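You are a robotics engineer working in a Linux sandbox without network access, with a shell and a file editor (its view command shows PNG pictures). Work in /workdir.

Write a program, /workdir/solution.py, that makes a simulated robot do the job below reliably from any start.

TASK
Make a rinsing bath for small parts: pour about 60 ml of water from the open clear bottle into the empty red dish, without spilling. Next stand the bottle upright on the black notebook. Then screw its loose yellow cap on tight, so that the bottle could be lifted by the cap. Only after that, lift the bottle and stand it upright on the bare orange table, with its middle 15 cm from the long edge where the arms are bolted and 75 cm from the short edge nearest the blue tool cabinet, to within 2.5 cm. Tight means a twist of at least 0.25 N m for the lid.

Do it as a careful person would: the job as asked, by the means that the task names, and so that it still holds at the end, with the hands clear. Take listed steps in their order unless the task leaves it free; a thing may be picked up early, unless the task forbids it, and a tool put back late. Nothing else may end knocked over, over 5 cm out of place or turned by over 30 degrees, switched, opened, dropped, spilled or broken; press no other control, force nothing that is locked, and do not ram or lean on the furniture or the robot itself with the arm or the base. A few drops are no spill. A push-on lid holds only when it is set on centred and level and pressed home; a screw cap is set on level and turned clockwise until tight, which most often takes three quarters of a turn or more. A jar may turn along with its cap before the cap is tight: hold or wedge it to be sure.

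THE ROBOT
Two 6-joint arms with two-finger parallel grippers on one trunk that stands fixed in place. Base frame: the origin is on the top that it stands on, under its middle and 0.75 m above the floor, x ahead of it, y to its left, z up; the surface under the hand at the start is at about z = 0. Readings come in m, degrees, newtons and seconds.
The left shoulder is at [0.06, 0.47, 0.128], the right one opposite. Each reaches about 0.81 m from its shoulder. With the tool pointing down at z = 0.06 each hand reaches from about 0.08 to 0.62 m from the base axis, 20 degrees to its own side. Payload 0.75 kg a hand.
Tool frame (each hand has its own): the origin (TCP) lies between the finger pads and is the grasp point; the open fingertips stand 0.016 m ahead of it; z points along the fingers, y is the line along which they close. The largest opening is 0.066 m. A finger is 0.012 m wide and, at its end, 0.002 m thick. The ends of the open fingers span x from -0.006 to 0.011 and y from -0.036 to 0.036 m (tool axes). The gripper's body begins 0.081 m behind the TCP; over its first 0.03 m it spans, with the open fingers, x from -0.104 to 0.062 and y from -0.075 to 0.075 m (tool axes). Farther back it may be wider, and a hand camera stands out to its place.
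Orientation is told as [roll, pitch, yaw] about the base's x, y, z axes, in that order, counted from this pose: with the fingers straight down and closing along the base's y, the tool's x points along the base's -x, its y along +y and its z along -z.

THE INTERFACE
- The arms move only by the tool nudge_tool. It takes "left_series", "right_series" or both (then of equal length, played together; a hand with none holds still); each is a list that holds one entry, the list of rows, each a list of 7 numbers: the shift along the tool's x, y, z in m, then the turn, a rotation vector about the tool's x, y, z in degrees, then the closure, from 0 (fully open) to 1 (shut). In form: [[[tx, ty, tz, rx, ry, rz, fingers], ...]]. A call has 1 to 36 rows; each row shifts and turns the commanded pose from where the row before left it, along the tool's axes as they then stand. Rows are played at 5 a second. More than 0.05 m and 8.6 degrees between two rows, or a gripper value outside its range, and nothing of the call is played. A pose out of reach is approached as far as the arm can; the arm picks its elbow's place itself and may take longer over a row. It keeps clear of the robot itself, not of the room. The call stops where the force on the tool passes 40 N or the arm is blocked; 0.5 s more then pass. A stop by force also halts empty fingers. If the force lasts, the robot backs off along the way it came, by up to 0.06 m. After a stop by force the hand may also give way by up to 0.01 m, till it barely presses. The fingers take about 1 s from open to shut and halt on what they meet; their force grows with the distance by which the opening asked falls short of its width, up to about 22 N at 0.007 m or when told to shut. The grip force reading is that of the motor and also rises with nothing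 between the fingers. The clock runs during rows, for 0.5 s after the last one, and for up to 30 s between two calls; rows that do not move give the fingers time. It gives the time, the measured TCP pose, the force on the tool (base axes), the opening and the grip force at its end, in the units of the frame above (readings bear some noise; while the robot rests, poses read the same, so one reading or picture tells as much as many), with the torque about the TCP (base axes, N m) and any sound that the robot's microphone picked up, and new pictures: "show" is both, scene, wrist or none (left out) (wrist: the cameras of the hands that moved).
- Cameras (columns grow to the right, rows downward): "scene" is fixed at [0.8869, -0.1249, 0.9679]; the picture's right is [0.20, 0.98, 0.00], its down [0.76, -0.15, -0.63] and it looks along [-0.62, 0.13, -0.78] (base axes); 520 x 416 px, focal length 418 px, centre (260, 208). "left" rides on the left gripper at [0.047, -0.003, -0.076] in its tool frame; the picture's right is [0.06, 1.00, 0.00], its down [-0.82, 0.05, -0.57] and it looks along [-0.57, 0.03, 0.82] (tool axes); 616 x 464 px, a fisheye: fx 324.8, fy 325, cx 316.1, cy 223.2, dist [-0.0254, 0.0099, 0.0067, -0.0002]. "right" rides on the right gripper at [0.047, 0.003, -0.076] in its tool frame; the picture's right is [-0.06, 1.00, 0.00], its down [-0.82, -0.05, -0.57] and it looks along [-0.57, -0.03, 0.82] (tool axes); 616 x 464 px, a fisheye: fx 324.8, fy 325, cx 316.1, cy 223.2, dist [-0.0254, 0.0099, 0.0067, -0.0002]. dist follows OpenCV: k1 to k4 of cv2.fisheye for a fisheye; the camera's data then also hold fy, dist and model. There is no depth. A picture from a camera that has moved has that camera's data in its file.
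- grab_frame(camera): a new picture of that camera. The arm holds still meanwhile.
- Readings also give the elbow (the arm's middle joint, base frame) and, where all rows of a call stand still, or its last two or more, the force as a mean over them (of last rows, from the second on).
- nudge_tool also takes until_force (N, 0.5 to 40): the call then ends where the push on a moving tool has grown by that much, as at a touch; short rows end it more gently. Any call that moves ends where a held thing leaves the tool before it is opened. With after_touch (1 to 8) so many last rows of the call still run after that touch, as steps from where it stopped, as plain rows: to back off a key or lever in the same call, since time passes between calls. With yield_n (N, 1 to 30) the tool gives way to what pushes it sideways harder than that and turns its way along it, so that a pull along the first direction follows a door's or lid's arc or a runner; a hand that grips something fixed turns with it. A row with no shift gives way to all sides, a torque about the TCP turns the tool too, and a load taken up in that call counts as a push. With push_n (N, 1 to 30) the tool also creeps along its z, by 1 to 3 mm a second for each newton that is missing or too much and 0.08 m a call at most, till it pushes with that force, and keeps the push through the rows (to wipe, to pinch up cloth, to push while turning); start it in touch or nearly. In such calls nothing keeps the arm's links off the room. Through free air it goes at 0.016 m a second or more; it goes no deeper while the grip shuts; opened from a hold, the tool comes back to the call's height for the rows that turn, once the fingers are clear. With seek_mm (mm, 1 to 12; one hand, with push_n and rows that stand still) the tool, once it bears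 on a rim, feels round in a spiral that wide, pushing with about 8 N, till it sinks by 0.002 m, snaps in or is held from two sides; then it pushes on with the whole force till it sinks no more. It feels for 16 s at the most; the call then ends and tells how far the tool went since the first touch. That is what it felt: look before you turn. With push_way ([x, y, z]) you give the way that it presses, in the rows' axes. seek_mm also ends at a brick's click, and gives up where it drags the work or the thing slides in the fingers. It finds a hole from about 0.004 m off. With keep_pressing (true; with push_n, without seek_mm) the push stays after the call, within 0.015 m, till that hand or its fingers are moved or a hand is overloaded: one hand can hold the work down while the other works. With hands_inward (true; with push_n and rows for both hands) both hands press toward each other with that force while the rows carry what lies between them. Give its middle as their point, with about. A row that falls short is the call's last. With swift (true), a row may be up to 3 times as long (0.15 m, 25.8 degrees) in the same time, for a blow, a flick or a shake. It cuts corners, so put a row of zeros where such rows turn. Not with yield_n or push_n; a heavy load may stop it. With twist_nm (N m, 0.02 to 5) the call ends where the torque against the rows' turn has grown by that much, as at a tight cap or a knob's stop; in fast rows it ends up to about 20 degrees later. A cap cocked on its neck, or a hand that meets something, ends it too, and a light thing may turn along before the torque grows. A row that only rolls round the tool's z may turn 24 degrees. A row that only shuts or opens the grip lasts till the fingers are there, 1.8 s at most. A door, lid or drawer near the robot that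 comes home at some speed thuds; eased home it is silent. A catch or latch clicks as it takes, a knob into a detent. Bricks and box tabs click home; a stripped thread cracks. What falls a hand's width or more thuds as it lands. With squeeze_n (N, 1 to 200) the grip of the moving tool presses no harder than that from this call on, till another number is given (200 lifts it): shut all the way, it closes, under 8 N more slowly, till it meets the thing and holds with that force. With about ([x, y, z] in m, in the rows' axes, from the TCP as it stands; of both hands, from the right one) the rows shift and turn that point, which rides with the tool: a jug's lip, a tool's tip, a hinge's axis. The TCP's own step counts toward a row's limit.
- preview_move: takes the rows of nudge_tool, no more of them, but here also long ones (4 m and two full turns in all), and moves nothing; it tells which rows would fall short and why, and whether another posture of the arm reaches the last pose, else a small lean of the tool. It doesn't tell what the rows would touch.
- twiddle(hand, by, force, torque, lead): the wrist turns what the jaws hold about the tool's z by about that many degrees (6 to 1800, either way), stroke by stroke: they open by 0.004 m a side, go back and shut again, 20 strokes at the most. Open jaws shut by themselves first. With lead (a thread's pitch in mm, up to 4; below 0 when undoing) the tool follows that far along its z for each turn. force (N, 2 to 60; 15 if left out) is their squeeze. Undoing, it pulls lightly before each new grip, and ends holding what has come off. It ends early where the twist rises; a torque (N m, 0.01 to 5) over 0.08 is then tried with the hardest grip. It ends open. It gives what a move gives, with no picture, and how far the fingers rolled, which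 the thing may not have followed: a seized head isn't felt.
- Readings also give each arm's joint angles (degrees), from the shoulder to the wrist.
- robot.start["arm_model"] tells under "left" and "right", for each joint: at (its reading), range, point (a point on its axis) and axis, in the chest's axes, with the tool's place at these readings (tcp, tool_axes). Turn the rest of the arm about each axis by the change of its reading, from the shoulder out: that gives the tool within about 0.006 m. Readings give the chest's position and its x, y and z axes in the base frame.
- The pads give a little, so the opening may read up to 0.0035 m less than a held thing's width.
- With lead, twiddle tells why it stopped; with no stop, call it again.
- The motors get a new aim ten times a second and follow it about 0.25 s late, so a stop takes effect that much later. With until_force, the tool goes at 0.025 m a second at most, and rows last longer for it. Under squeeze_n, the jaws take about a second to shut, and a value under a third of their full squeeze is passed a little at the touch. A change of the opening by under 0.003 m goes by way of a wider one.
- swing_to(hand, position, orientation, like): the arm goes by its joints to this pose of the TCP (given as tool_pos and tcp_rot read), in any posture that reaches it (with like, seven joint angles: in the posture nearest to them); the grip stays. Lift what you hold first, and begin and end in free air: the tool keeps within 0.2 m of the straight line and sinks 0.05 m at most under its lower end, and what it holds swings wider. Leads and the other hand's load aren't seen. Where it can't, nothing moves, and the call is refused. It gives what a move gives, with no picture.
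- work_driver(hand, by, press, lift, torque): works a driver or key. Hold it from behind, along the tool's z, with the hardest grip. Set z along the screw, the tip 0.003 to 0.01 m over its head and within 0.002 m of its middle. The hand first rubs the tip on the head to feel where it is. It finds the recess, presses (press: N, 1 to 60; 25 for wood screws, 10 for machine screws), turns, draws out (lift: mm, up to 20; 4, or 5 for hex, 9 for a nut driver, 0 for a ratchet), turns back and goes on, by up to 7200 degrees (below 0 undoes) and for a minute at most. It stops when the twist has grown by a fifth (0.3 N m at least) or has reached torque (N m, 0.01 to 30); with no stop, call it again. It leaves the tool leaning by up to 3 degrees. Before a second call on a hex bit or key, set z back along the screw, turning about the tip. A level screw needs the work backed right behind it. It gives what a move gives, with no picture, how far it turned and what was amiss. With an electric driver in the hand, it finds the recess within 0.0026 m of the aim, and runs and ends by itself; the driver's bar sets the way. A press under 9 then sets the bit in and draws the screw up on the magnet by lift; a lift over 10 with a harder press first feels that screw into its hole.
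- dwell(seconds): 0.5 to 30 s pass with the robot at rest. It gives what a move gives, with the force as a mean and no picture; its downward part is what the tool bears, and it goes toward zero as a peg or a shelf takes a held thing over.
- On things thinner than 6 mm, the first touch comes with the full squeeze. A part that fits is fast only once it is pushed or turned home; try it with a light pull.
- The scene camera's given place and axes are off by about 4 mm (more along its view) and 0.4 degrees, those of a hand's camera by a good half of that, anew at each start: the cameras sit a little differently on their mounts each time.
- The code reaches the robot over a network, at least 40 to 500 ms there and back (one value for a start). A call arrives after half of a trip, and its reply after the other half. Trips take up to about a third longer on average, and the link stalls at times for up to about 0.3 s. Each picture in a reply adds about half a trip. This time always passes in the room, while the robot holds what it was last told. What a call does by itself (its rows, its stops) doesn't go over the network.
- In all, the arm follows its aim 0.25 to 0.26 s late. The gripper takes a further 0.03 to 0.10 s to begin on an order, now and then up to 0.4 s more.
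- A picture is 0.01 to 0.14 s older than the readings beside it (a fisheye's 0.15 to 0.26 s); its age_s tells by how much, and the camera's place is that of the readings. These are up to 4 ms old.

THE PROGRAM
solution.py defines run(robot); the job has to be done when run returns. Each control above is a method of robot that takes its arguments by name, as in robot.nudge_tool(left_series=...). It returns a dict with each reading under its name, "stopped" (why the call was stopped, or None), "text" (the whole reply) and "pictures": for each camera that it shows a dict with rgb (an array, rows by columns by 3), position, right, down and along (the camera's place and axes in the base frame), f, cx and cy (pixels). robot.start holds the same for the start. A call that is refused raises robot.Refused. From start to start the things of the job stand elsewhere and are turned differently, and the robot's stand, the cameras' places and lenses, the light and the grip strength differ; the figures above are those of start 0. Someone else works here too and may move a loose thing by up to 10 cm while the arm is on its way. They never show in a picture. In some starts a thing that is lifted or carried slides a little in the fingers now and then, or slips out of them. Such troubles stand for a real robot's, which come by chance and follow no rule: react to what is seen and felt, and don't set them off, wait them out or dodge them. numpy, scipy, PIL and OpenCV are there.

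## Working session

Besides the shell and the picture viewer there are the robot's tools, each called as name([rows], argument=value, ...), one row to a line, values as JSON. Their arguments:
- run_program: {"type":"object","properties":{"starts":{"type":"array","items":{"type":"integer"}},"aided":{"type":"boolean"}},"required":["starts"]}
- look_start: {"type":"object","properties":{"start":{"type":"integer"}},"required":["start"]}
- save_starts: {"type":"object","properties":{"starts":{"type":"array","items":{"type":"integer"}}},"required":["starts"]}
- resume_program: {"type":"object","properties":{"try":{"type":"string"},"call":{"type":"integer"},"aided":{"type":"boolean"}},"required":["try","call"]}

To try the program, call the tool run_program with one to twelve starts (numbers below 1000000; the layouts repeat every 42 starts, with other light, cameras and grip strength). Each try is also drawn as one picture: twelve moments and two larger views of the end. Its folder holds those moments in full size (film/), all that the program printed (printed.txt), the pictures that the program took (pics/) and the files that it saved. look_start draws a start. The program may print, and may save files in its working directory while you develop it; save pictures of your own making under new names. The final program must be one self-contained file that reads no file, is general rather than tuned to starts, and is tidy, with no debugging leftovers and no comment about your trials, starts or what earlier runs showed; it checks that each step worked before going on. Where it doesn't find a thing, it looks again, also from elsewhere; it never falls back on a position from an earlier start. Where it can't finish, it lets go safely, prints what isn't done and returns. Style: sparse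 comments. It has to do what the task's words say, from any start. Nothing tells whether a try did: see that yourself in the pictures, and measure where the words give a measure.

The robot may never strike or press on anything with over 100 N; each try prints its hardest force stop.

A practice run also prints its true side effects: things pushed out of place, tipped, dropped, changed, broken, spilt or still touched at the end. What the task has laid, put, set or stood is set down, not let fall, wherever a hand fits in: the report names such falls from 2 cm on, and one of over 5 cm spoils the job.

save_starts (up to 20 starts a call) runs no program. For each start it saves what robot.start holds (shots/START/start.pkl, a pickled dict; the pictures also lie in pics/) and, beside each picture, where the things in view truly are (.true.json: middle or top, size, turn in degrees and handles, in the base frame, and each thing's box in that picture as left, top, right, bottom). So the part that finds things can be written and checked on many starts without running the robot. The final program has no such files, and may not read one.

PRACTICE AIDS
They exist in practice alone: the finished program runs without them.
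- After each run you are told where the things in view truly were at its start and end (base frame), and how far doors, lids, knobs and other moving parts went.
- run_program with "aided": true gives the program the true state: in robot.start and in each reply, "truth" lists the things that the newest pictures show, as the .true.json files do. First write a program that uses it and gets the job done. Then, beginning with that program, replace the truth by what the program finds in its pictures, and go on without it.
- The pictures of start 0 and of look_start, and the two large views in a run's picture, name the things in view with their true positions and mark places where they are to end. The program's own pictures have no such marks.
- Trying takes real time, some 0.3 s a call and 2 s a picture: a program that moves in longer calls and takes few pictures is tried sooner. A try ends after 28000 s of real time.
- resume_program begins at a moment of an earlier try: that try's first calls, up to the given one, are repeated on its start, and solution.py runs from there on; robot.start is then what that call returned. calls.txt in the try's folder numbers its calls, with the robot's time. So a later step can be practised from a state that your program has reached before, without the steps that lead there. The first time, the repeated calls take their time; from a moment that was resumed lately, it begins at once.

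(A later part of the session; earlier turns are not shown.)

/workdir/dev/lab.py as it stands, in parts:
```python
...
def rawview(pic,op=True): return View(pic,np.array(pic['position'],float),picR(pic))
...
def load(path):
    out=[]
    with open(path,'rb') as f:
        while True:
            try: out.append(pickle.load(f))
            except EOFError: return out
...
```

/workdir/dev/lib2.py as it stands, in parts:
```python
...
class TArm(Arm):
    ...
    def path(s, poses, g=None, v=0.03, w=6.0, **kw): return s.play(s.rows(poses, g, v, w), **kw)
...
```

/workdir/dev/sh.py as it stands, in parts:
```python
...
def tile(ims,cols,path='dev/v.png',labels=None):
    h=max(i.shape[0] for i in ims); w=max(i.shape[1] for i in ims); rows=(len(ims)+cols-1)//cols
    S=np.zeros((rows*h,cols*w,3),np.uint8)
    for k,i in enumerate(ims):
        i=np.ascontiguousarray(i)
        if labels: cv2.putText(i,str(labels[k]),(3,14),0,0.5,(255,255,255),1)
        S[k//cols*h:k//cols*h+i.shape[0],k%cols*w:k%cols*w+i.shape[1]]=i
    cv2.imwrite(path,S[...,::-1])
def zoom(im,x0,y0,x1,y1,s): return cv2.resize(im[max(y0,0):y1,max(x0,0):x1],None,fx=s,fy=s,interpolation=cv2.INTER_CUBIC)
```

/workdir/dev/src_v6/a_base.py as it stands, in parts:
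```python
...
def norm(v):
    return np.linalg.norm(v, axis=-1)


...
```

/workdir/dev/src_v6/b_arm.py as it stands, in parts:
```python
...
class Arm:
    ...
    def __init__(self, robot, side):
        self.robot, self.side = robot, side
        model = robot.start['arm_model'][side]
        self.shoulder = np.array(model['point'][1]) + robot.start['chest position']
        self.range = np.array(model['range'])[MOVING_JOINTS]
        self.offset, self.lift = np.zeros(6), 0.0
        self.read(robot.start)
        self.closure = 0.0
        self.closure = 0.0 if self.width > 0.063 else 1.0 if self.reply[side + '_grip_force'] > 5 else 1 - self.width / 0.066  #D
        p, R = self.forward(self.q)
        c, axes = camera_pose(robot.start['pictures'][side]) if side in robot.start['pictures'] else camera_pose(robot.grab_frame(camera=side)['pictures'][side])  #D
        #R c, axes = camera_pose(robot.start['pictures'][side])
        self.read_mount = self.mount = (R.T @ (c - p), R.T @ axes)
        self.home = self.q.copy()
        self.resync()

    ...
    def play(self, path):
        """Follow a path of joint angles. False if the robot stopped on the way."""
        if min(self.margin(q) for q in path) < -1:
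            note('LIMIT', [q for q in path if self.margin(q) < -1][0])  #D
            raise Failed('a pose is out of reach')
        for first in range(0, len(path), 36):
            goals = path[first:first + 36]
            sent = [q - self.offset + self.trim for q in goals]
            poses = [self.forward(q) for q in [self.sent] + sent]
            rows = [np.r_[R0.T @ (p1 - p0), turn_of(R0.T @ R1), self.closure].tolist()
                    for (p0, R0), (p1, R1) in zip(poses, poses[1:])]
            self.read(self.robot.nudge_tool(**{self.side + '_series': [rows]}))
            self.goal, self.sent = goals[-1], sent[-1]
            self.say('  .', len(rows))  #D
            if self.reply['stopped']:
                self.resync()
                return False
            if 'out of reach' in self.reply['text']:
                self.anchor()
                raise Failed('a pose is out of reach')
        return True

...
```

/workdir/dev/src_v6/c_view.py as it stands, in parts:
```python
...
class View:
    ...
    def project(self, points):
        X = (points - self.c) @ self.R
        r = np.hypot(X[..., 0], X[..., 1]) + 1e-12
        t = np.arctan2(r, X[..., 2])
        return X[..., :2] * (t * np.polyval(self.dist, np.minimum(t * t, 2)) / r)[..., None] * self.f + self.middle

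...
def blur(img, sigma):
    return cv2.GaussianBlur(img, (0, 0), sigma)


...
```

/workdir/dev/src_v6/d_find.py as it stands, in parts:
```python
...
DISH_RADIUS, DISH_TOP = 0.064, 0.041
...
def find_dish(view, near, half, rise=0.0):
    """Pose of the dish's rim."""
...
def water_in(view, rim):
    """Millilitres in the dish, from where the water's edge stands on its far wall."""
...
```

View /workdir/runs/044_start211/film.png

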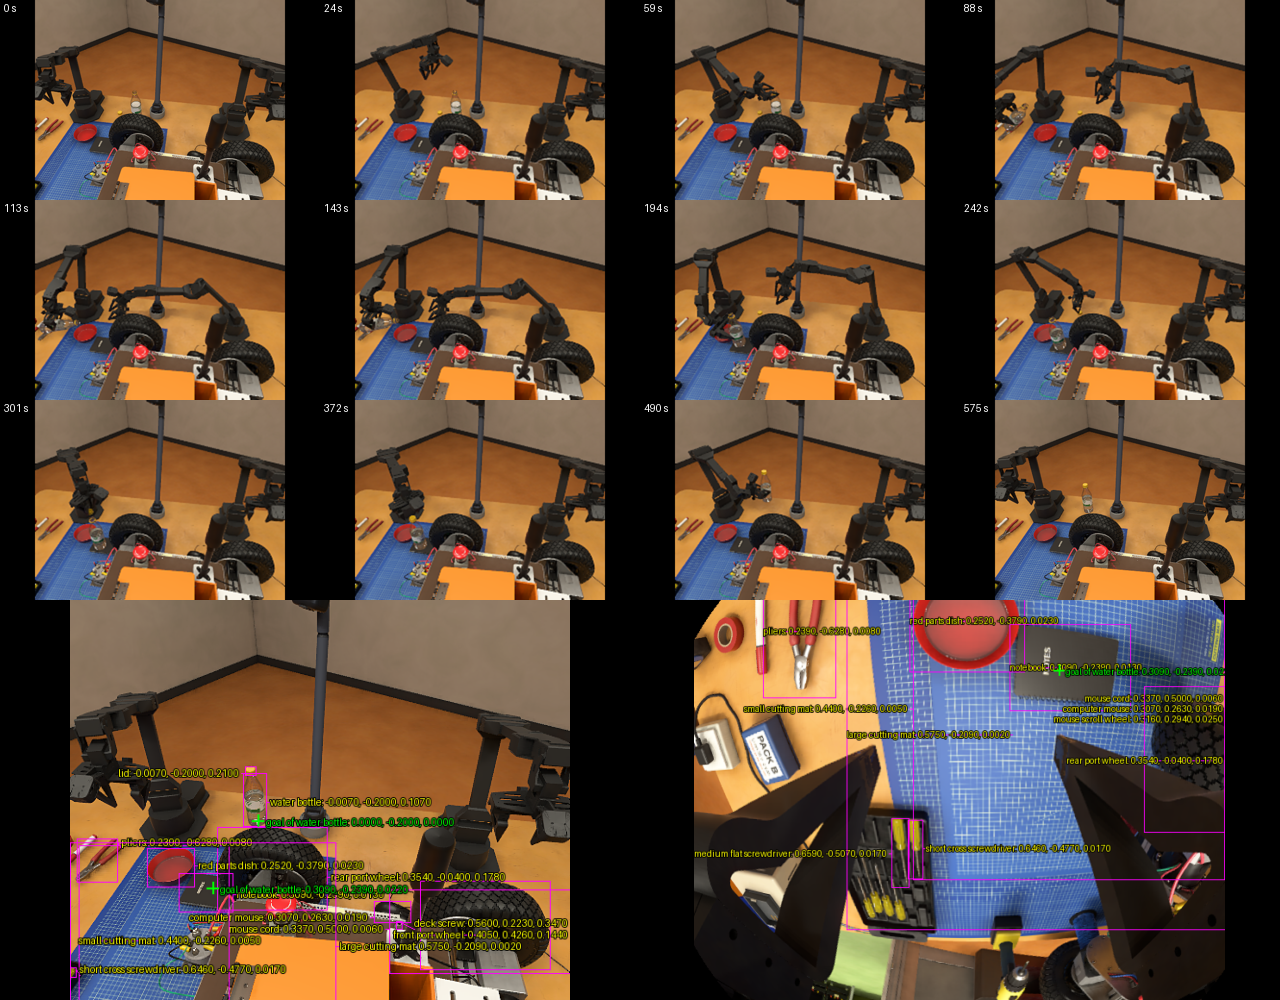

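```bash
cd /workdir && cat runs/044_start200/pics/112_left.json; echo; cat > dev/vol.py <<'E'
import sys,json,glob,os,re; sys.path.insert(0,'dev')
from lab import *
from PIL import Image
def loadpic(f):
    j=json.load(open(f[:-4]+'.json')); j['rgb']=np.array(Image.open(f).convert('RGB')); return j
ims=[];lb=[]
for d in sys.argv[1:]:
    out=[];last=None
    for f in sorted(glob.glob(d+'/pics/*_left.png'))[1:]:
        pic=loadpic(f); v=rawview(pic)
        if v.c[2]>0.3: continue
        near=v.c+v.R[:,2]*0.27; 
        # where the middle ray a little above the axis meets the dish's height
        best=None
        red=blur(np.float32(v.red()>0.15),12); r,c=np.unravel_index(np.argmax(red),red.shape)
        xy=(np.array([c,r])-v.middle)/v.f; t=norm(xy); ray=v.R@np.r_[np.sin(t)*xy/t,np.cos(t)]
        near=v.c+ray*(DISH_TOP-0.01-v.c[2])/ray[2]; near[2]=DISH_TOP
        rim=find_dish(v,near,0.06,0.03)
        if rim is None: out.append(None); continue
        out.append(round(water_in(v,rim))); last=(pic,v,rim)
    print(os.path.basename(d),out)
    pic,v,rim=last; u=v.project(rim[:3]).astype(int)
    ims.append(cv2.resize(zoom(pic['rgb'],u[0]-100,u[1]-70,u[0]+100,u[1]+83,2),(320,245))); lb.append(f'{os.path.basename(d)[9:]}: {out[-1]} ml')
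tile(ims,4,labels=lb)
E
python dev/vol.py runs/044_*; cat dev/sh.py
```

```text
{"position": [0.1757, -0.0843, 0.1575], "right": [0.9993, 0.0207, -0.0329], "down": [0.0374, -0.2819, 0.9587], "along": [0.0105, -0.9592, -0.2825], "f": 324.8, "cx": 316.1, "cy": 223.2, "fy": 325.0, "dist": [-0.0254, 0.0099, 0.0067, -0.0002], "model": "fisheye", "age_s": 0.23}
044_start200 [0, 0, 0, 0, 0, 26, 58, 61]
044_start201 [0, 0, 0, 0, 19, 46, 53, 58]
044_start202 [0, 0, 0, 0, 14, 25, 53, 59]
044_start203 [0, 0, 0, 0, 0, 17, 36, 57]
044_start204 [0, 0, 0, 0, 17, 35, 54, 56]
044_start205 [0, 0, 0, 0, 20, 49, 55, 60]
044_start206 [0, 0, 0, 0, 26, 48, 55, 61]
044_start207 [0, 0, 0, 0, 0, 25, 51, 54, 62]
044_start208 [0, 0, 0, 0, 25, 50, 56, 59]
044_start209 [0, 0, 0, 0, 0, 28, 47, 59]
044_start210 [0, 0, 0, 0, 24, 49, 52, 61]
044_start211 [0, 0, 0, 0, 21, 47, 59]
import pickle,sys,numpy as np,cv2
def tile(ims,cols,path='dev/v.png',labels=None):
    h=max(i.shape[0] for i in ims); w=max(i.shape[1] for i in ims); rows=(len(ims)+cols-1)//cols
    S=np.zeros((rows*h,cols*w,3),np.uint8)
    for k,i in enumerate(ims):
        i=np.ascontiguousarray(i)
        if labels: cv2.putText(i,str(labels[k]),(3,14),0,0.5,(255,255,255),1)
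        S[k//cols*h:k//cols*h+i.shape[0],k%cols*w:k%cols*w+i.shape[1]]=i
    cv2.imwrite(path,S[...,::-1])
def zoom(im,x0,y0,x1,y1,s): return cv2.resize(im[max(y0,0):y1,max(x0,0):x1],None,fx=s,fy=s,interpolation=cv2.INTER_CUBIC)
```

View /workdir/dev/v.png

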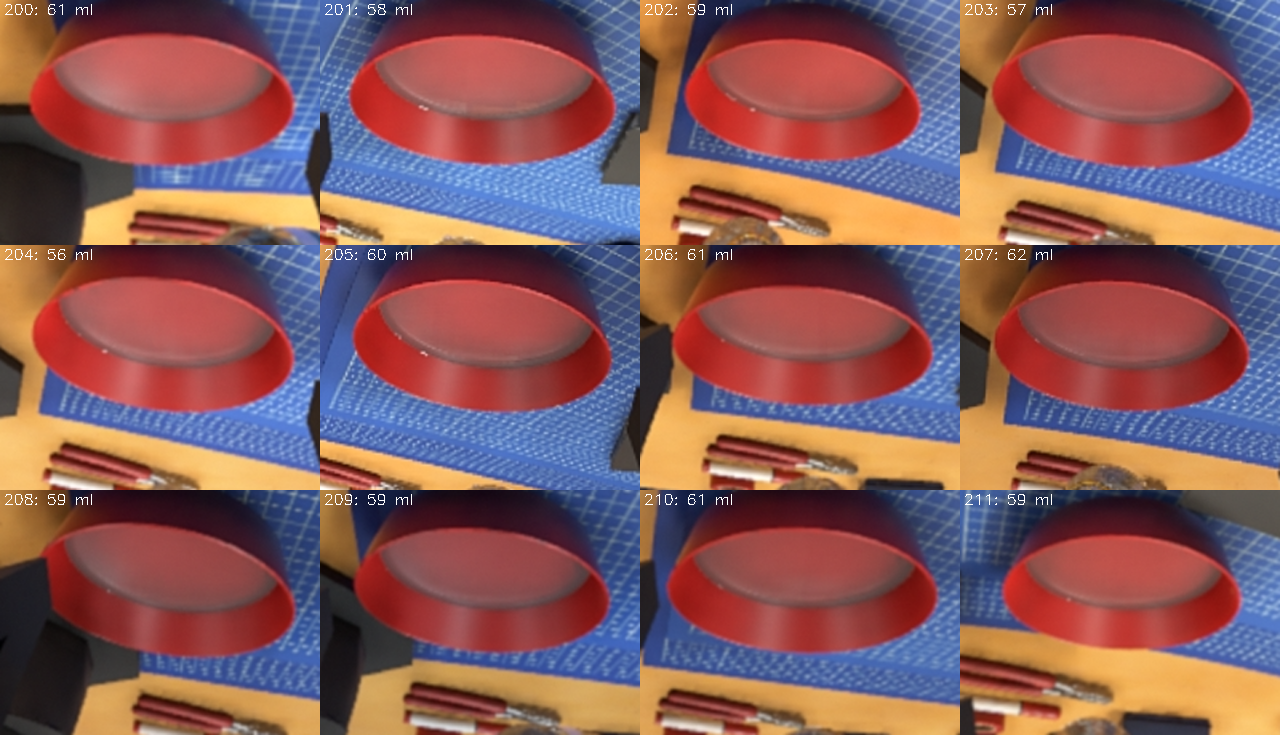

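```bash
cd /workdir && cat runs/044_start211/calls.txt | awk '{print $1,$2,$4}' | tr '\n' ';' | sed 's/nudge_tool/n/g;s/grab_frame/G/g' | cut -c1-7000; echo; ls runs/044_start211/pics/*.png | xargs -n1 basename | tr '\n' ' '; cat dev/build.py
```

```text
1 5.0 n;2 5.1 G;3 9.9 n;4 10.0 G;5 11.2 n;6 11.3 G;7 15.7 n;8 15.8 G;9 18.0 n;10 18.1 G;11 21.8 n;12 21.8 G;13 24.5 n;14 24.5 G;15 25.8 n;16 25.9 G;17 33.0 n;18 33.1 G;19 34.9 n;20 34.9 G;21 36.4 n;22 41.6 n;23 41.7 G;24 47.0 n;25 50.2 n;26 50.3 G;27 53.6 n;28 55.2 n;29 56.1 n;30 56.2 G;31 58.1 n;32 58.9 n;33 59.6 n;34 59.7 G;35 62.1 n;36 62.9 n;37 65.7 n;38 66.5 n;39 68.0 n;40 68.1 G;41 69.9 n;42 70.0 G;43 72.7 n;44 72.7 G;45 80.4 n;46 83.0 n;47 88.2 n;48 88.2 G;49 90.5 n;50 91.3 n;51 92.0 n;52 94.0 n;53 94.1 G;54 94.3 G;55 96.8 n;56 100.4 dwell;57 101.8 n;58 106.3 dwell;59 106.4 G;60 106.6 G;61 109.2 n;62 112.8 dwell;63 114.2 n;64 118.8 dwell;65 118.8 G;66 119.0 G;67 121.4 n;68 125.0 dwell;69 126.5 n;70 131.1 dwell;71 131.1 G;72 131.3 G;73 133.6 n;74 137.2 dwell;75 138.6 n;76 143.2 dwell;77 143.2 G;78 143.4 G;79 145.8 n;80 149.3 dwell;81 150.7 n;82 155.3 dwell;83 155.4 G;84 155.5 G;85 157.5 n;86 159.7 dwell;87 161.1 n;88 165.6 dwell;89 165.7 G;90 171.6 n;91 171.7 G;92 179.1 n;93 183.2 n;94 183.3 G;95 185.3 n;96 186.1 n;97 191.3 n;98 191.4 G;99 191.5 G;100 193.6 n;101 194.4 n;102 195.2 n;103 196.0 n;104 196.8 n;105 197.5 n;106 198.4 n;107 199.2 n;108 200.1 n;109 200.9 n;110 201.7 n;111 202.5 n;112 203.3 n;113 204.1 n;114 204.9 n;115 205.7 n;116 206.5 n;117 208.8 n;118 210.8 n;119 216.0 n;120 219.2 n;121 219.3 G;122 220.2 n;123 220.3 G;124 223.3 n;125 223.4 G;126 226.1 n;127 226.9 n;128 227.0 G;129 229.4 n;130 230.2 n;131 231.0 n;132 231.1 G;133 235.3 n;134 236.1 n;135 236.2 G;136 238.7 n;137 239.4 n;138 239.5 G;139 240.6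 n;140 241.5 n;141 242.5 n;142 243.5 n;143 244.5 n;144 245.3 n;145 246.3 n;146 246.4 G;147 247.2 n;148 247.3 G;149 248.5 n;150 249.3 n;151 250.1 n;152 250.9 n;153 251.7 n;154 252.4 n;155 253.2 n;156 254.0 n;157 254.8 n;158 255.6 n;159 256.4 n;160 257.2 n;161 258.0 n;162 258.8 n;163 260.4 n;164 261.4 n;165 262.3 n;166 263.3 n;167 264.3 n;168 265.1 n;169 266.1 n;170 266.9 n;171 267.7 n;172 267.7 G;173 268.6 n;174 269.4 n;175 270.1 n;176 270.9 n;177 271.7 n;178 271.8 G;179 272.6 n;180 273.4 n;181 274.2 n;182 275.0 n;183 275.8 n;184 276.6 n;185 277.4 n;186 278.1 n;187 278.2 G;188 279.1 n;189 279.9 n;190 280.6 n;191 281.4 n;192 282.2 n;193 283.0 n;194 284.0 n;195 284.1 G;196 285.5 n;197 285.6 G;198 288.2 n;199 293.0 n;200 293.8 n;201 293.9 G;202 294.0 G;203 295.3 n;204 296.1 n;205 296.9 n;206 296.9 G;207 300.8 n;208 300.9 G;209 304.7 n;210 304.8 G;211 304.9 G;212 305.8 n;213 306.8 n;214 307.8 n;215 308.8 n;216 309.8 n;217 310.5 n;218 311.5 n;219 311.6 G;220 312.5 n;221 313.3 n;222 314.2 n;223 315.0 n;224 315.8 n;225 316.6 n;226 317.4 n;227 318.2 n;228 319.0 n;229 319.7 n;230 320.5 n;231 321.3 n;232 322.2 n;233 323.0 n;234 323.8 n;235 324.6 n;236 325.4 n;237 326.1 n;238 327.5 n;239 328.9 n;240 330.3 n;241 330.4 G;242 335.0 n;243 336.4 n;244 341.4 n;245 342.8 n;246 347.8 n;247 349.2 n;248 349.2 G;249 350.3 n;250 351.5 n;251 353.4 n;252 358.4 n;253 358.5 G;254 359.4 n;255 360.3 n;256 361.3 n;257 362.3 n;258 363.3 n;259 364.1 n;260 365.1 n;261 365.9 n;262 366.7 n;263 367.4 n;264 368.2 n;265 369.0 n;266 369.8 n;267 370.6 n;268 371.4 n;269 372.2 n;270 373.1 n;271 373.8 n;272 374.6 n;273 375.5 n;274 376.3 n;275 377.1 n;276 377.9 n;277 378.7 n;278 379.4 n;279 379.5 G;280 380.4 n;281 381.1 n;282 381.9 n;283 382.8 n;284 383.6 n;285 384.4 n;286 385.2 n;287 386.0 n;288 386.0 G;289 387.5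 n;290 388.3 n;291 389.1 n;292 389.8 n;293 390.6 n;294 391.4 n;295 392.8 n;296 394.2 n;297 395.6 n;298 397.2 n;299 398.5 n;300 399.7 n;301 401.3 n;302 402.5 n;303 403.9 n;304 405.1 n;305 406.1 n;306 407.6 n;307 409.0 n;308 410.2 n;309 410.3 G;310 413.8 n;311 415.4 n;312 416.1 n;313 416.2 G;314 418.1 n;315 418.9 n;316 419.6 n;317 419.7 G;318 422.4 n;319 423.2 n;320 426.0 n;321 427.4 n;322 427.5 G;323 429.4 n;324 429.4 G;325 432.0 n;326 432.0 G;327 437.6 n;328 437.7 G;329 440.1 n;330 440.9 n;331 441.6 n;332 441.7 G;333 443.6 n;334 444.4 n;335 445.2 n;336 445.9 n;337 446.7 n;338 447.5 n;339 448.3 n;340 449.1 n;341 449.9 n;342 450.7 n;343 451.5 n;344 452.2 n;345 453.0 n;346 453.8 n;347 454.6 n;348 455.4 n;349 456.4 n;350 458.6 n;351 460.6 n;352 464.1 n;353 464.2 G;354 465.1 n;355 465.2 G;356 469.2 n;357 470.8 n;358 471.6 n;359 471.7 G;360 473.5 n;361 474.4 n;362 474.5 G;363 477.1 n;364 477.9 n;365 478.7 n;366 481.5 n;367 482.3 n;368 483.8 n;369 483.9 G;370 485.7 n;371 485.8 G;372 488.3 n;373 488.4 G;374 489.8 n;375 489.9 G;376 492.2 n;377 493.0 n;378 493.8 n;379 493.9 G;380 495.8 n;381 496.6 n;382 497.4 n;383 498.4 n;384 499.1 n;385 499.9 n;386 500.7 n;387 501.5 n;388 502.3 n;389 503.1 n;390 503.9 n;391 504.6 n;392 505.4 n;393 506.2 n;394 507.0 n;395 507.8 n;396 508.6 n;397 509.6 n;398 511.8 n;399 513.7 n;400 517.3 n;401 517.4 G;402 518.3 n;403 518.3 G;404 522.2 n;405 523.9 n;406 524.8 n;407 524.9 G;408 526.7 n;409 527.5 n;410 528.3 n;411 528.4 G;412 531.0 n;413 531.8 n;414 532.6 n;415 535.4 n;416 536.9 n;417 536.9 G;418 538.8 n;419 538.9 G;420 541.4 n;421 541.5 G;422 543.0 n;423 543.1 G;424 545.5 n;425 546.2 n;426 547.0 n;427 547.1 G;428 549.3 n;429 550.1 n;430 550.9 n;431 551.6 n;432 552.4 n;433 553.2 n;434 554.0 n;435 554.8 n;436 555.6 n;437 556.4 n;438 557.1 n;439 557.9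 n;440 558.9 n;441 559.8 n;442 560.6 n;443 561.4 n;444 562.2 n;445 563.1 n;446 565.3 n;447 567.3 n;448 570.9 n;449 571.0 G;450 574.7 n;

000_left.png 000_right.png 000_scene.png 002_right.png 005_right.png 008_right.png 010_right.png 013_right.png 015_right.png 018_right.png 020_right.png 023_right.png 025_right.png 029_left.png 033_right.png 038_right.png 043_right.png 050_right.png 052_right.png 055_right.png 061_left.png 067_left.png 068_right.png 075_left.png 076_right.png 083_left.png 084_right.png 090_left.png 091_right.png 098_left.png 099_right.png 105_left.png 106_right.png 112_left.png 115_right.png 119_right.png 123_left.png 124_right.png 149_right.png 151_right.png 153_right.png 156_right.png 161_right.png 164_right.png 167_right.png 176_right.png 178_right.png 203_right.png 210_right.png 219_right.png 228_right.png 230_right.png 234_right.png 235_right.png 239_right.png 242_right.png 244_right.png 245_right.png 253_right.png 276_right.png 284_right.png 290_right.png 317_right.png 326_right.png 348_right.png 353_right.png 357_right.png 362_right.png 364_right.png 366_right.png 369_right.png 373_right.png 395_right.png 397_right.png 401_right.png 404_right.png 411_right.png 413_right.png 415_right.png 418_right.png 422_right.png 445_right.png 447_right.png 451_right.png 455_right.png 461_right.png 463_right.png 465_right.png 467_right.png 472_right.png 494_right.png import sys,glob,re
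files=sorted(glob.glob('/workdir/src/*.py')); extra=[a for a in sys.argv[1:] if a.endswith('.py')]
s=''.join(open(f).read() for f in files+extra)
if 'final' in sys.argv:
    s='\n'.join(re.sub(r'#R ','',l) for l in s.split('\n') if not l.rstrip().endswith('#D'))
    s=re.sub(r'\n{4,}','\n\n\n',s); s=re.sub(r'\n{3,}( +\S)',r'\n\n\1',s); s=re.sub(r'\n\n(# -{20})',r'\n\n\n\1',s); s=re.sub(r'\n{4,}','\n\n\n',s); s=s.rstrip()+'\n'
compile(s,'solution.py','exec'); open('/workdir/solution.py','w').write(s); print(len(s.split('\n')),'lines')
```

```bash
cd /workdir && grep -n "CAP_RADIUS" src/*.py dev/*.py | head; grep -n "#D\|#R" src/*.py | cut -c1-260; cat dev/s.py; python dev/build.py
```

```text
src/d_find.py:5:CAP_RADIUS, CAP_HEIGHT = 0.0157, 0.013
dev/final_v1.py:491:CAP_RADIUS, CAP_HEIGHT = 0.0157, 0.013
src/a_base.py:9:import pickle  #D
src/a_base.py:10:np.set_printoptions(precision=4, suppress=True, linewidth=250)  #D
src/a_base.py:11:NOTES = []; TAG = ['']; JOB = []  #D
src/a_base.py:12:def tag(t):  #D
src/a_base.py:13:    TAG[0] = t; note('==', t); j = JOB[0]  #D
src/a_base.py:14:    state = {k: v for k, v in vars(j).items() if k not in ('arm', 'eye', 'label')}  #D
src/a_base.py:15:    arms = [{k: v for k, v in vars(a).items() if k not in ('robot', 'reply')} for a in (j.arm, j.eye)]  #D
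src/a_base.py:16:    with open('state.pkl', 'ab') as f: pickle.dump((t, max(j.arm.reply['t'], j.eye.reply['t']), state, arms, j.label and vars(j.label)), f)  #D
src/a_base.py:17:def note(*a):  #D
src/a_base.py:18:    if not NOTES: NOTES.append(open('notes.txt', 'w'))  #D
src/a_base.py:19:    print(*a, file=NOTES[0], flush=True)  #D
src/b_arm.py:27:        self.closure = 0.0 if self.width > 0.063 else 1.0 if self.reply[side + '_grip_force'] > 5 else 1 - self.width / 0.066  #D
src/b_arm.py:29:        c, axes = camera_pose(robot.start['pictures'][side]) if side in robot.start['pictures'] else camera_pose(robot.grab_frame(camera=side)['pictures'][side])  #D
src/b_arm.py:30:        #R c, axes = camera_pose(robot.start['pictures'][side])
src/b_arm.py:135:            note('LIMIT', [q for q in path if self.margin(q) < -1][0])  #D
src/b_arm.py:145:            self.say('  .', len(rows))  #D
src/b_arm.py:159:        self.say('  . anchor')  #D
src/b_arm.py:236:            note('    short', short.round(1))  #D
src/b_arm.py:257:        reply = self.robot.grab_frame(camera=self.side)  #D
src/b_arm.py:258:        picture = reply['pictures'][self.side]  #D
src/b_arm.py:259:        #R picture = self.robot.grab_frame(camera=self.side)['pictures'][self.side]
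src/b_arm.py:264:        self.keep(picture, reply.get('truth'))  #D
src/b_arm.py:275:    def keep(self, picture, truth):  #D
src/b_arm.py:276:        with open('log.pkl', 'ab') as f: pickle.dump(dict(side=self.side, pic=picture, q=self.q, cam=self.camera(self.q), p=self.p, R=self.R, truth=truth, closure=self.closure, width=self.width, tag=TAG[0], t=self.reply['t'], offset=self.offse
src/b_arm.py:277:        NOTES.append(0) if NOTES else note('start')  #D
src/b_arm.py:278:        note('  pic', len(NOTES) - 2, self.side, *[(t['name'][-6:], t['centre'], t.get('yaw'), t.get('tilt')) for t in truth or [] if t['name'] in ('water bottle', 'lid')])  #D
src/b_arm.py:280:    def say(self, *tag):  #D
src/b_arm.py:281:        d = self.reply; p, R = self.aim; s = self.side  #D
src/b_arm.py:282:        extra = [l for l in d['text'].split('\n') if not l.startswith(('left_', 'right_', 'chest', 't:', 'right joints', 'left joints', 'stops so far'))]  #D
src/b_arm.py:283:        note(*tag, s[0], 't', d['t'], 'p', self.p, 'e', np.round((p - self.p) * 1000, 1), np.round(turn_of(R @ self.R.T), 1), 'q', self.q.round(1), 'F', d[s + '_ft_force'], 'Tz', d[s + '_ft_torque'][2], 'S', '[0 0 0]', 'lag', (self.sent - self
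src/d_find.py:17:    note('    dish', pose, round(seen, 2), round(fits, 2))  #D
src/d_find.py:26:    note('    dish search', centre, round(score, 2))  #D
src/d_find.py:44:    note('    water', np.round(level * 1000, 2), np.round(strength * 1000, 2))  #D
src/d_find.py:56:    note('    cap', pose[:3], round(seen, 2), round(fits, 2))  #D
src/d_find.py:64:    note('    cap top', pose[:3], round(seen, 2), round(fits, 2))  #D
src/d_find.py:75:    note('    cap search', centre, round(score, 2))  #D
src/d_find.py:93:    note('    cap side', (centre - near) @ Rz(bearing(near - view.c)), round(score, 2))  #D
src/d_find.py:96:    note('    cap side fit', (pose[:3] - near) @ Rz(bearing(near - view.c)), round(fits, 2))  #D
src/d_find.py:115:    note('    ring', pose[:3], round(seen, 2), round(fits, 2))  #D
src/d_find.py:126:    note('    ring search', centre, round(score, 3))  #D
src/d_find.py:141:    note('    bar', found, (found - near) @ Rz(bearing(near - view.c)) * 1000, strength.round(1))  #D
src/d_find.py:173:        note('    hold', round(best[0], 2), 'height', round(best[1] * 1000, 1), 'depth', round(best[2] * 1000, 1), 'pitch', best[3])  #D
src/d_find.py:191:    note('    book', pose, round(seen, 2), round(fits, 2))  #D
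src/d_find.py:202:    note('    book search', centre, yaw, round(score, 2))  #D
src/d_find.py:218:    note('    edge', round(score, 4), point, round(bearing(normal), 1))  #D
src/e_calib.py:43:        r = misfit(least_squares(misfit, np.concatenate([np.zeros(12)] + guess), max_nfev=40).x)  #D
src/e_calib.py:44:        #R misfit(least_squares(misfit, np.concatenate([np.zeros(12)] + guess), max_nfev=40).x)
src/e_calib.py:45:        note('calib', arm.offset.round(2), round(arm.lift, 4), r[6:12].round(1), [(s[0][0], round(float(e), 1)) for s, e in zip(sightings, norm(r[12:].reshape(-1, 4)))], places)  #D
src/f_job.py:23:        JOB.append(self)  #D
src/f_job.py:50:        tag('locate ' + name)  #D
src/f_job.py:76:        note('pinpoint', x, np.sqrt(misfit))  #D
src/f_job.py:90:        tag('survey')  #D
src/f_job.py:100:        note('goal', self.goal)  #D
src/f_job.py:122:        tag('sight')  #D
src/f_job.py:132:        note('sighted', {n: None if f is None else (f - self.places[n]).round(3) for n, f in self.sighted.items()})  #D
src/f_job.py:144:        note('moved', name, None if now is None else (now - before).round(3))  #D
src/f_job.py:203:        tag('take bottle')  #D
src/f_job.py:284:        tag('pour')  #D
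src/f_job.py:303:            note('TILT', tilt)  #D
src/f_job.py:307:            note('VOLUME', round(volume, 1))  #D
src/f_job.py:312:        self.volume = volume  #D
src/f_job.py:329:        note('on book', (foot - book[:3]) @ Rz(book[5]))  #D
src/f_job.py:340:        tag('notebook')  #D
src/f_job.py:354:        tag('take cap')  #D
src/f_job.py:367:        note('TIP', self.fingertip)  #D
src/f_job.py:387:            note('cap in hand', (cap - arm.p) @ arm.R)  #D
src/f_job.py:402:        note('SEE CAP', None if seen is None else np.round((seen - arm.p) @ arm.R * 1000, 1))  #D
src/f_job.py:410:        tag('seat cap')  #D
src/f_job.py:421:            tag('on neck')  #D
src/f_job.py:433:        note('LEVEL')  #D
src/f_job.py:437:        arm.look()  #D
src/f_job.py:456:            note('FEEL', tries, np.round(-miss * 1000, 1), round((arm.p - arm.aim[0])[2] / give, 1))  #D
src/f_job.py:469:        tag('screw')  #D
src/f_job.py:479:        note('HEIGHT', np.round((self.places['cap'] - self.places['bottle']) * 1000, 1), round((seated - self.held_cap())[2] * 1000, 1), arm.twist)  #D
src/f_job.py:509:        note('DOWN')  #D
src/f_job.py:512:        arm.look()  #D
src/f_job.py:519:        note('TWIST', roll, twists, (arm.reply['stopped'] or '')[:60])  #D
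src/f_job.py:520:        arm.look()  #D
src/f_job.py:521:        note('UP')  #D
src/f_job.py:527:        tag('tighten')  #D
src/f_job.py:530:            self.twist = (roll, twist)  #D
src/f_job.py:546:        tag('carry')  #D
src/f_job.py:550:        note('END', miss, self.goal)  #D
src/f_job.py:559:        tag('recover')  #D
src/f_job.py:594:    while steps and len(troubles) < 6:  #D
src/f_job.py:595:    #R while steps and len(troubles) < 8:
src/f_job.py:603:            print('*', TAG[0], trouble); note('FAILED', trouble); job.arm.look()  #D
src/f_job.py:606:        print('ok', round(job.volume), job.twist[0], round(job.twist[1], 3))  #D
"""s.py prefix : one-line summary per start"""
import sys,glob,re,numpy as np
for d in sorted(glob.glob(f'runs/{sys.argv[1]}_*'),key=lambda s:int(s.split('start')[1])):
    t=open(d+'/notes.txt').read()
    f=lambda k:re.findall(r'^'+k+r' ?(.*)$',t,re.M)
    v=[float(x) for x in f('VOLUME')]
    g=[np.round(np.array(x.strip('[] ').split()[:2],float)*1000).astype(int) for x in f('goal')]
    print(d[5:],'goal',*g,'vol',[x for x in v if x][-4:],'run',[x.split(']')[1].strip() for x in f('HEIGHT')],'lev',len(f('LEVEL')),'feel',len(f('FEEL')),'tw',[re.sub(r'0\.|,','',x)[:45].strip() for x in f('TWIST')],'stops',t.count('stopped in row'))
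1396 lines
```

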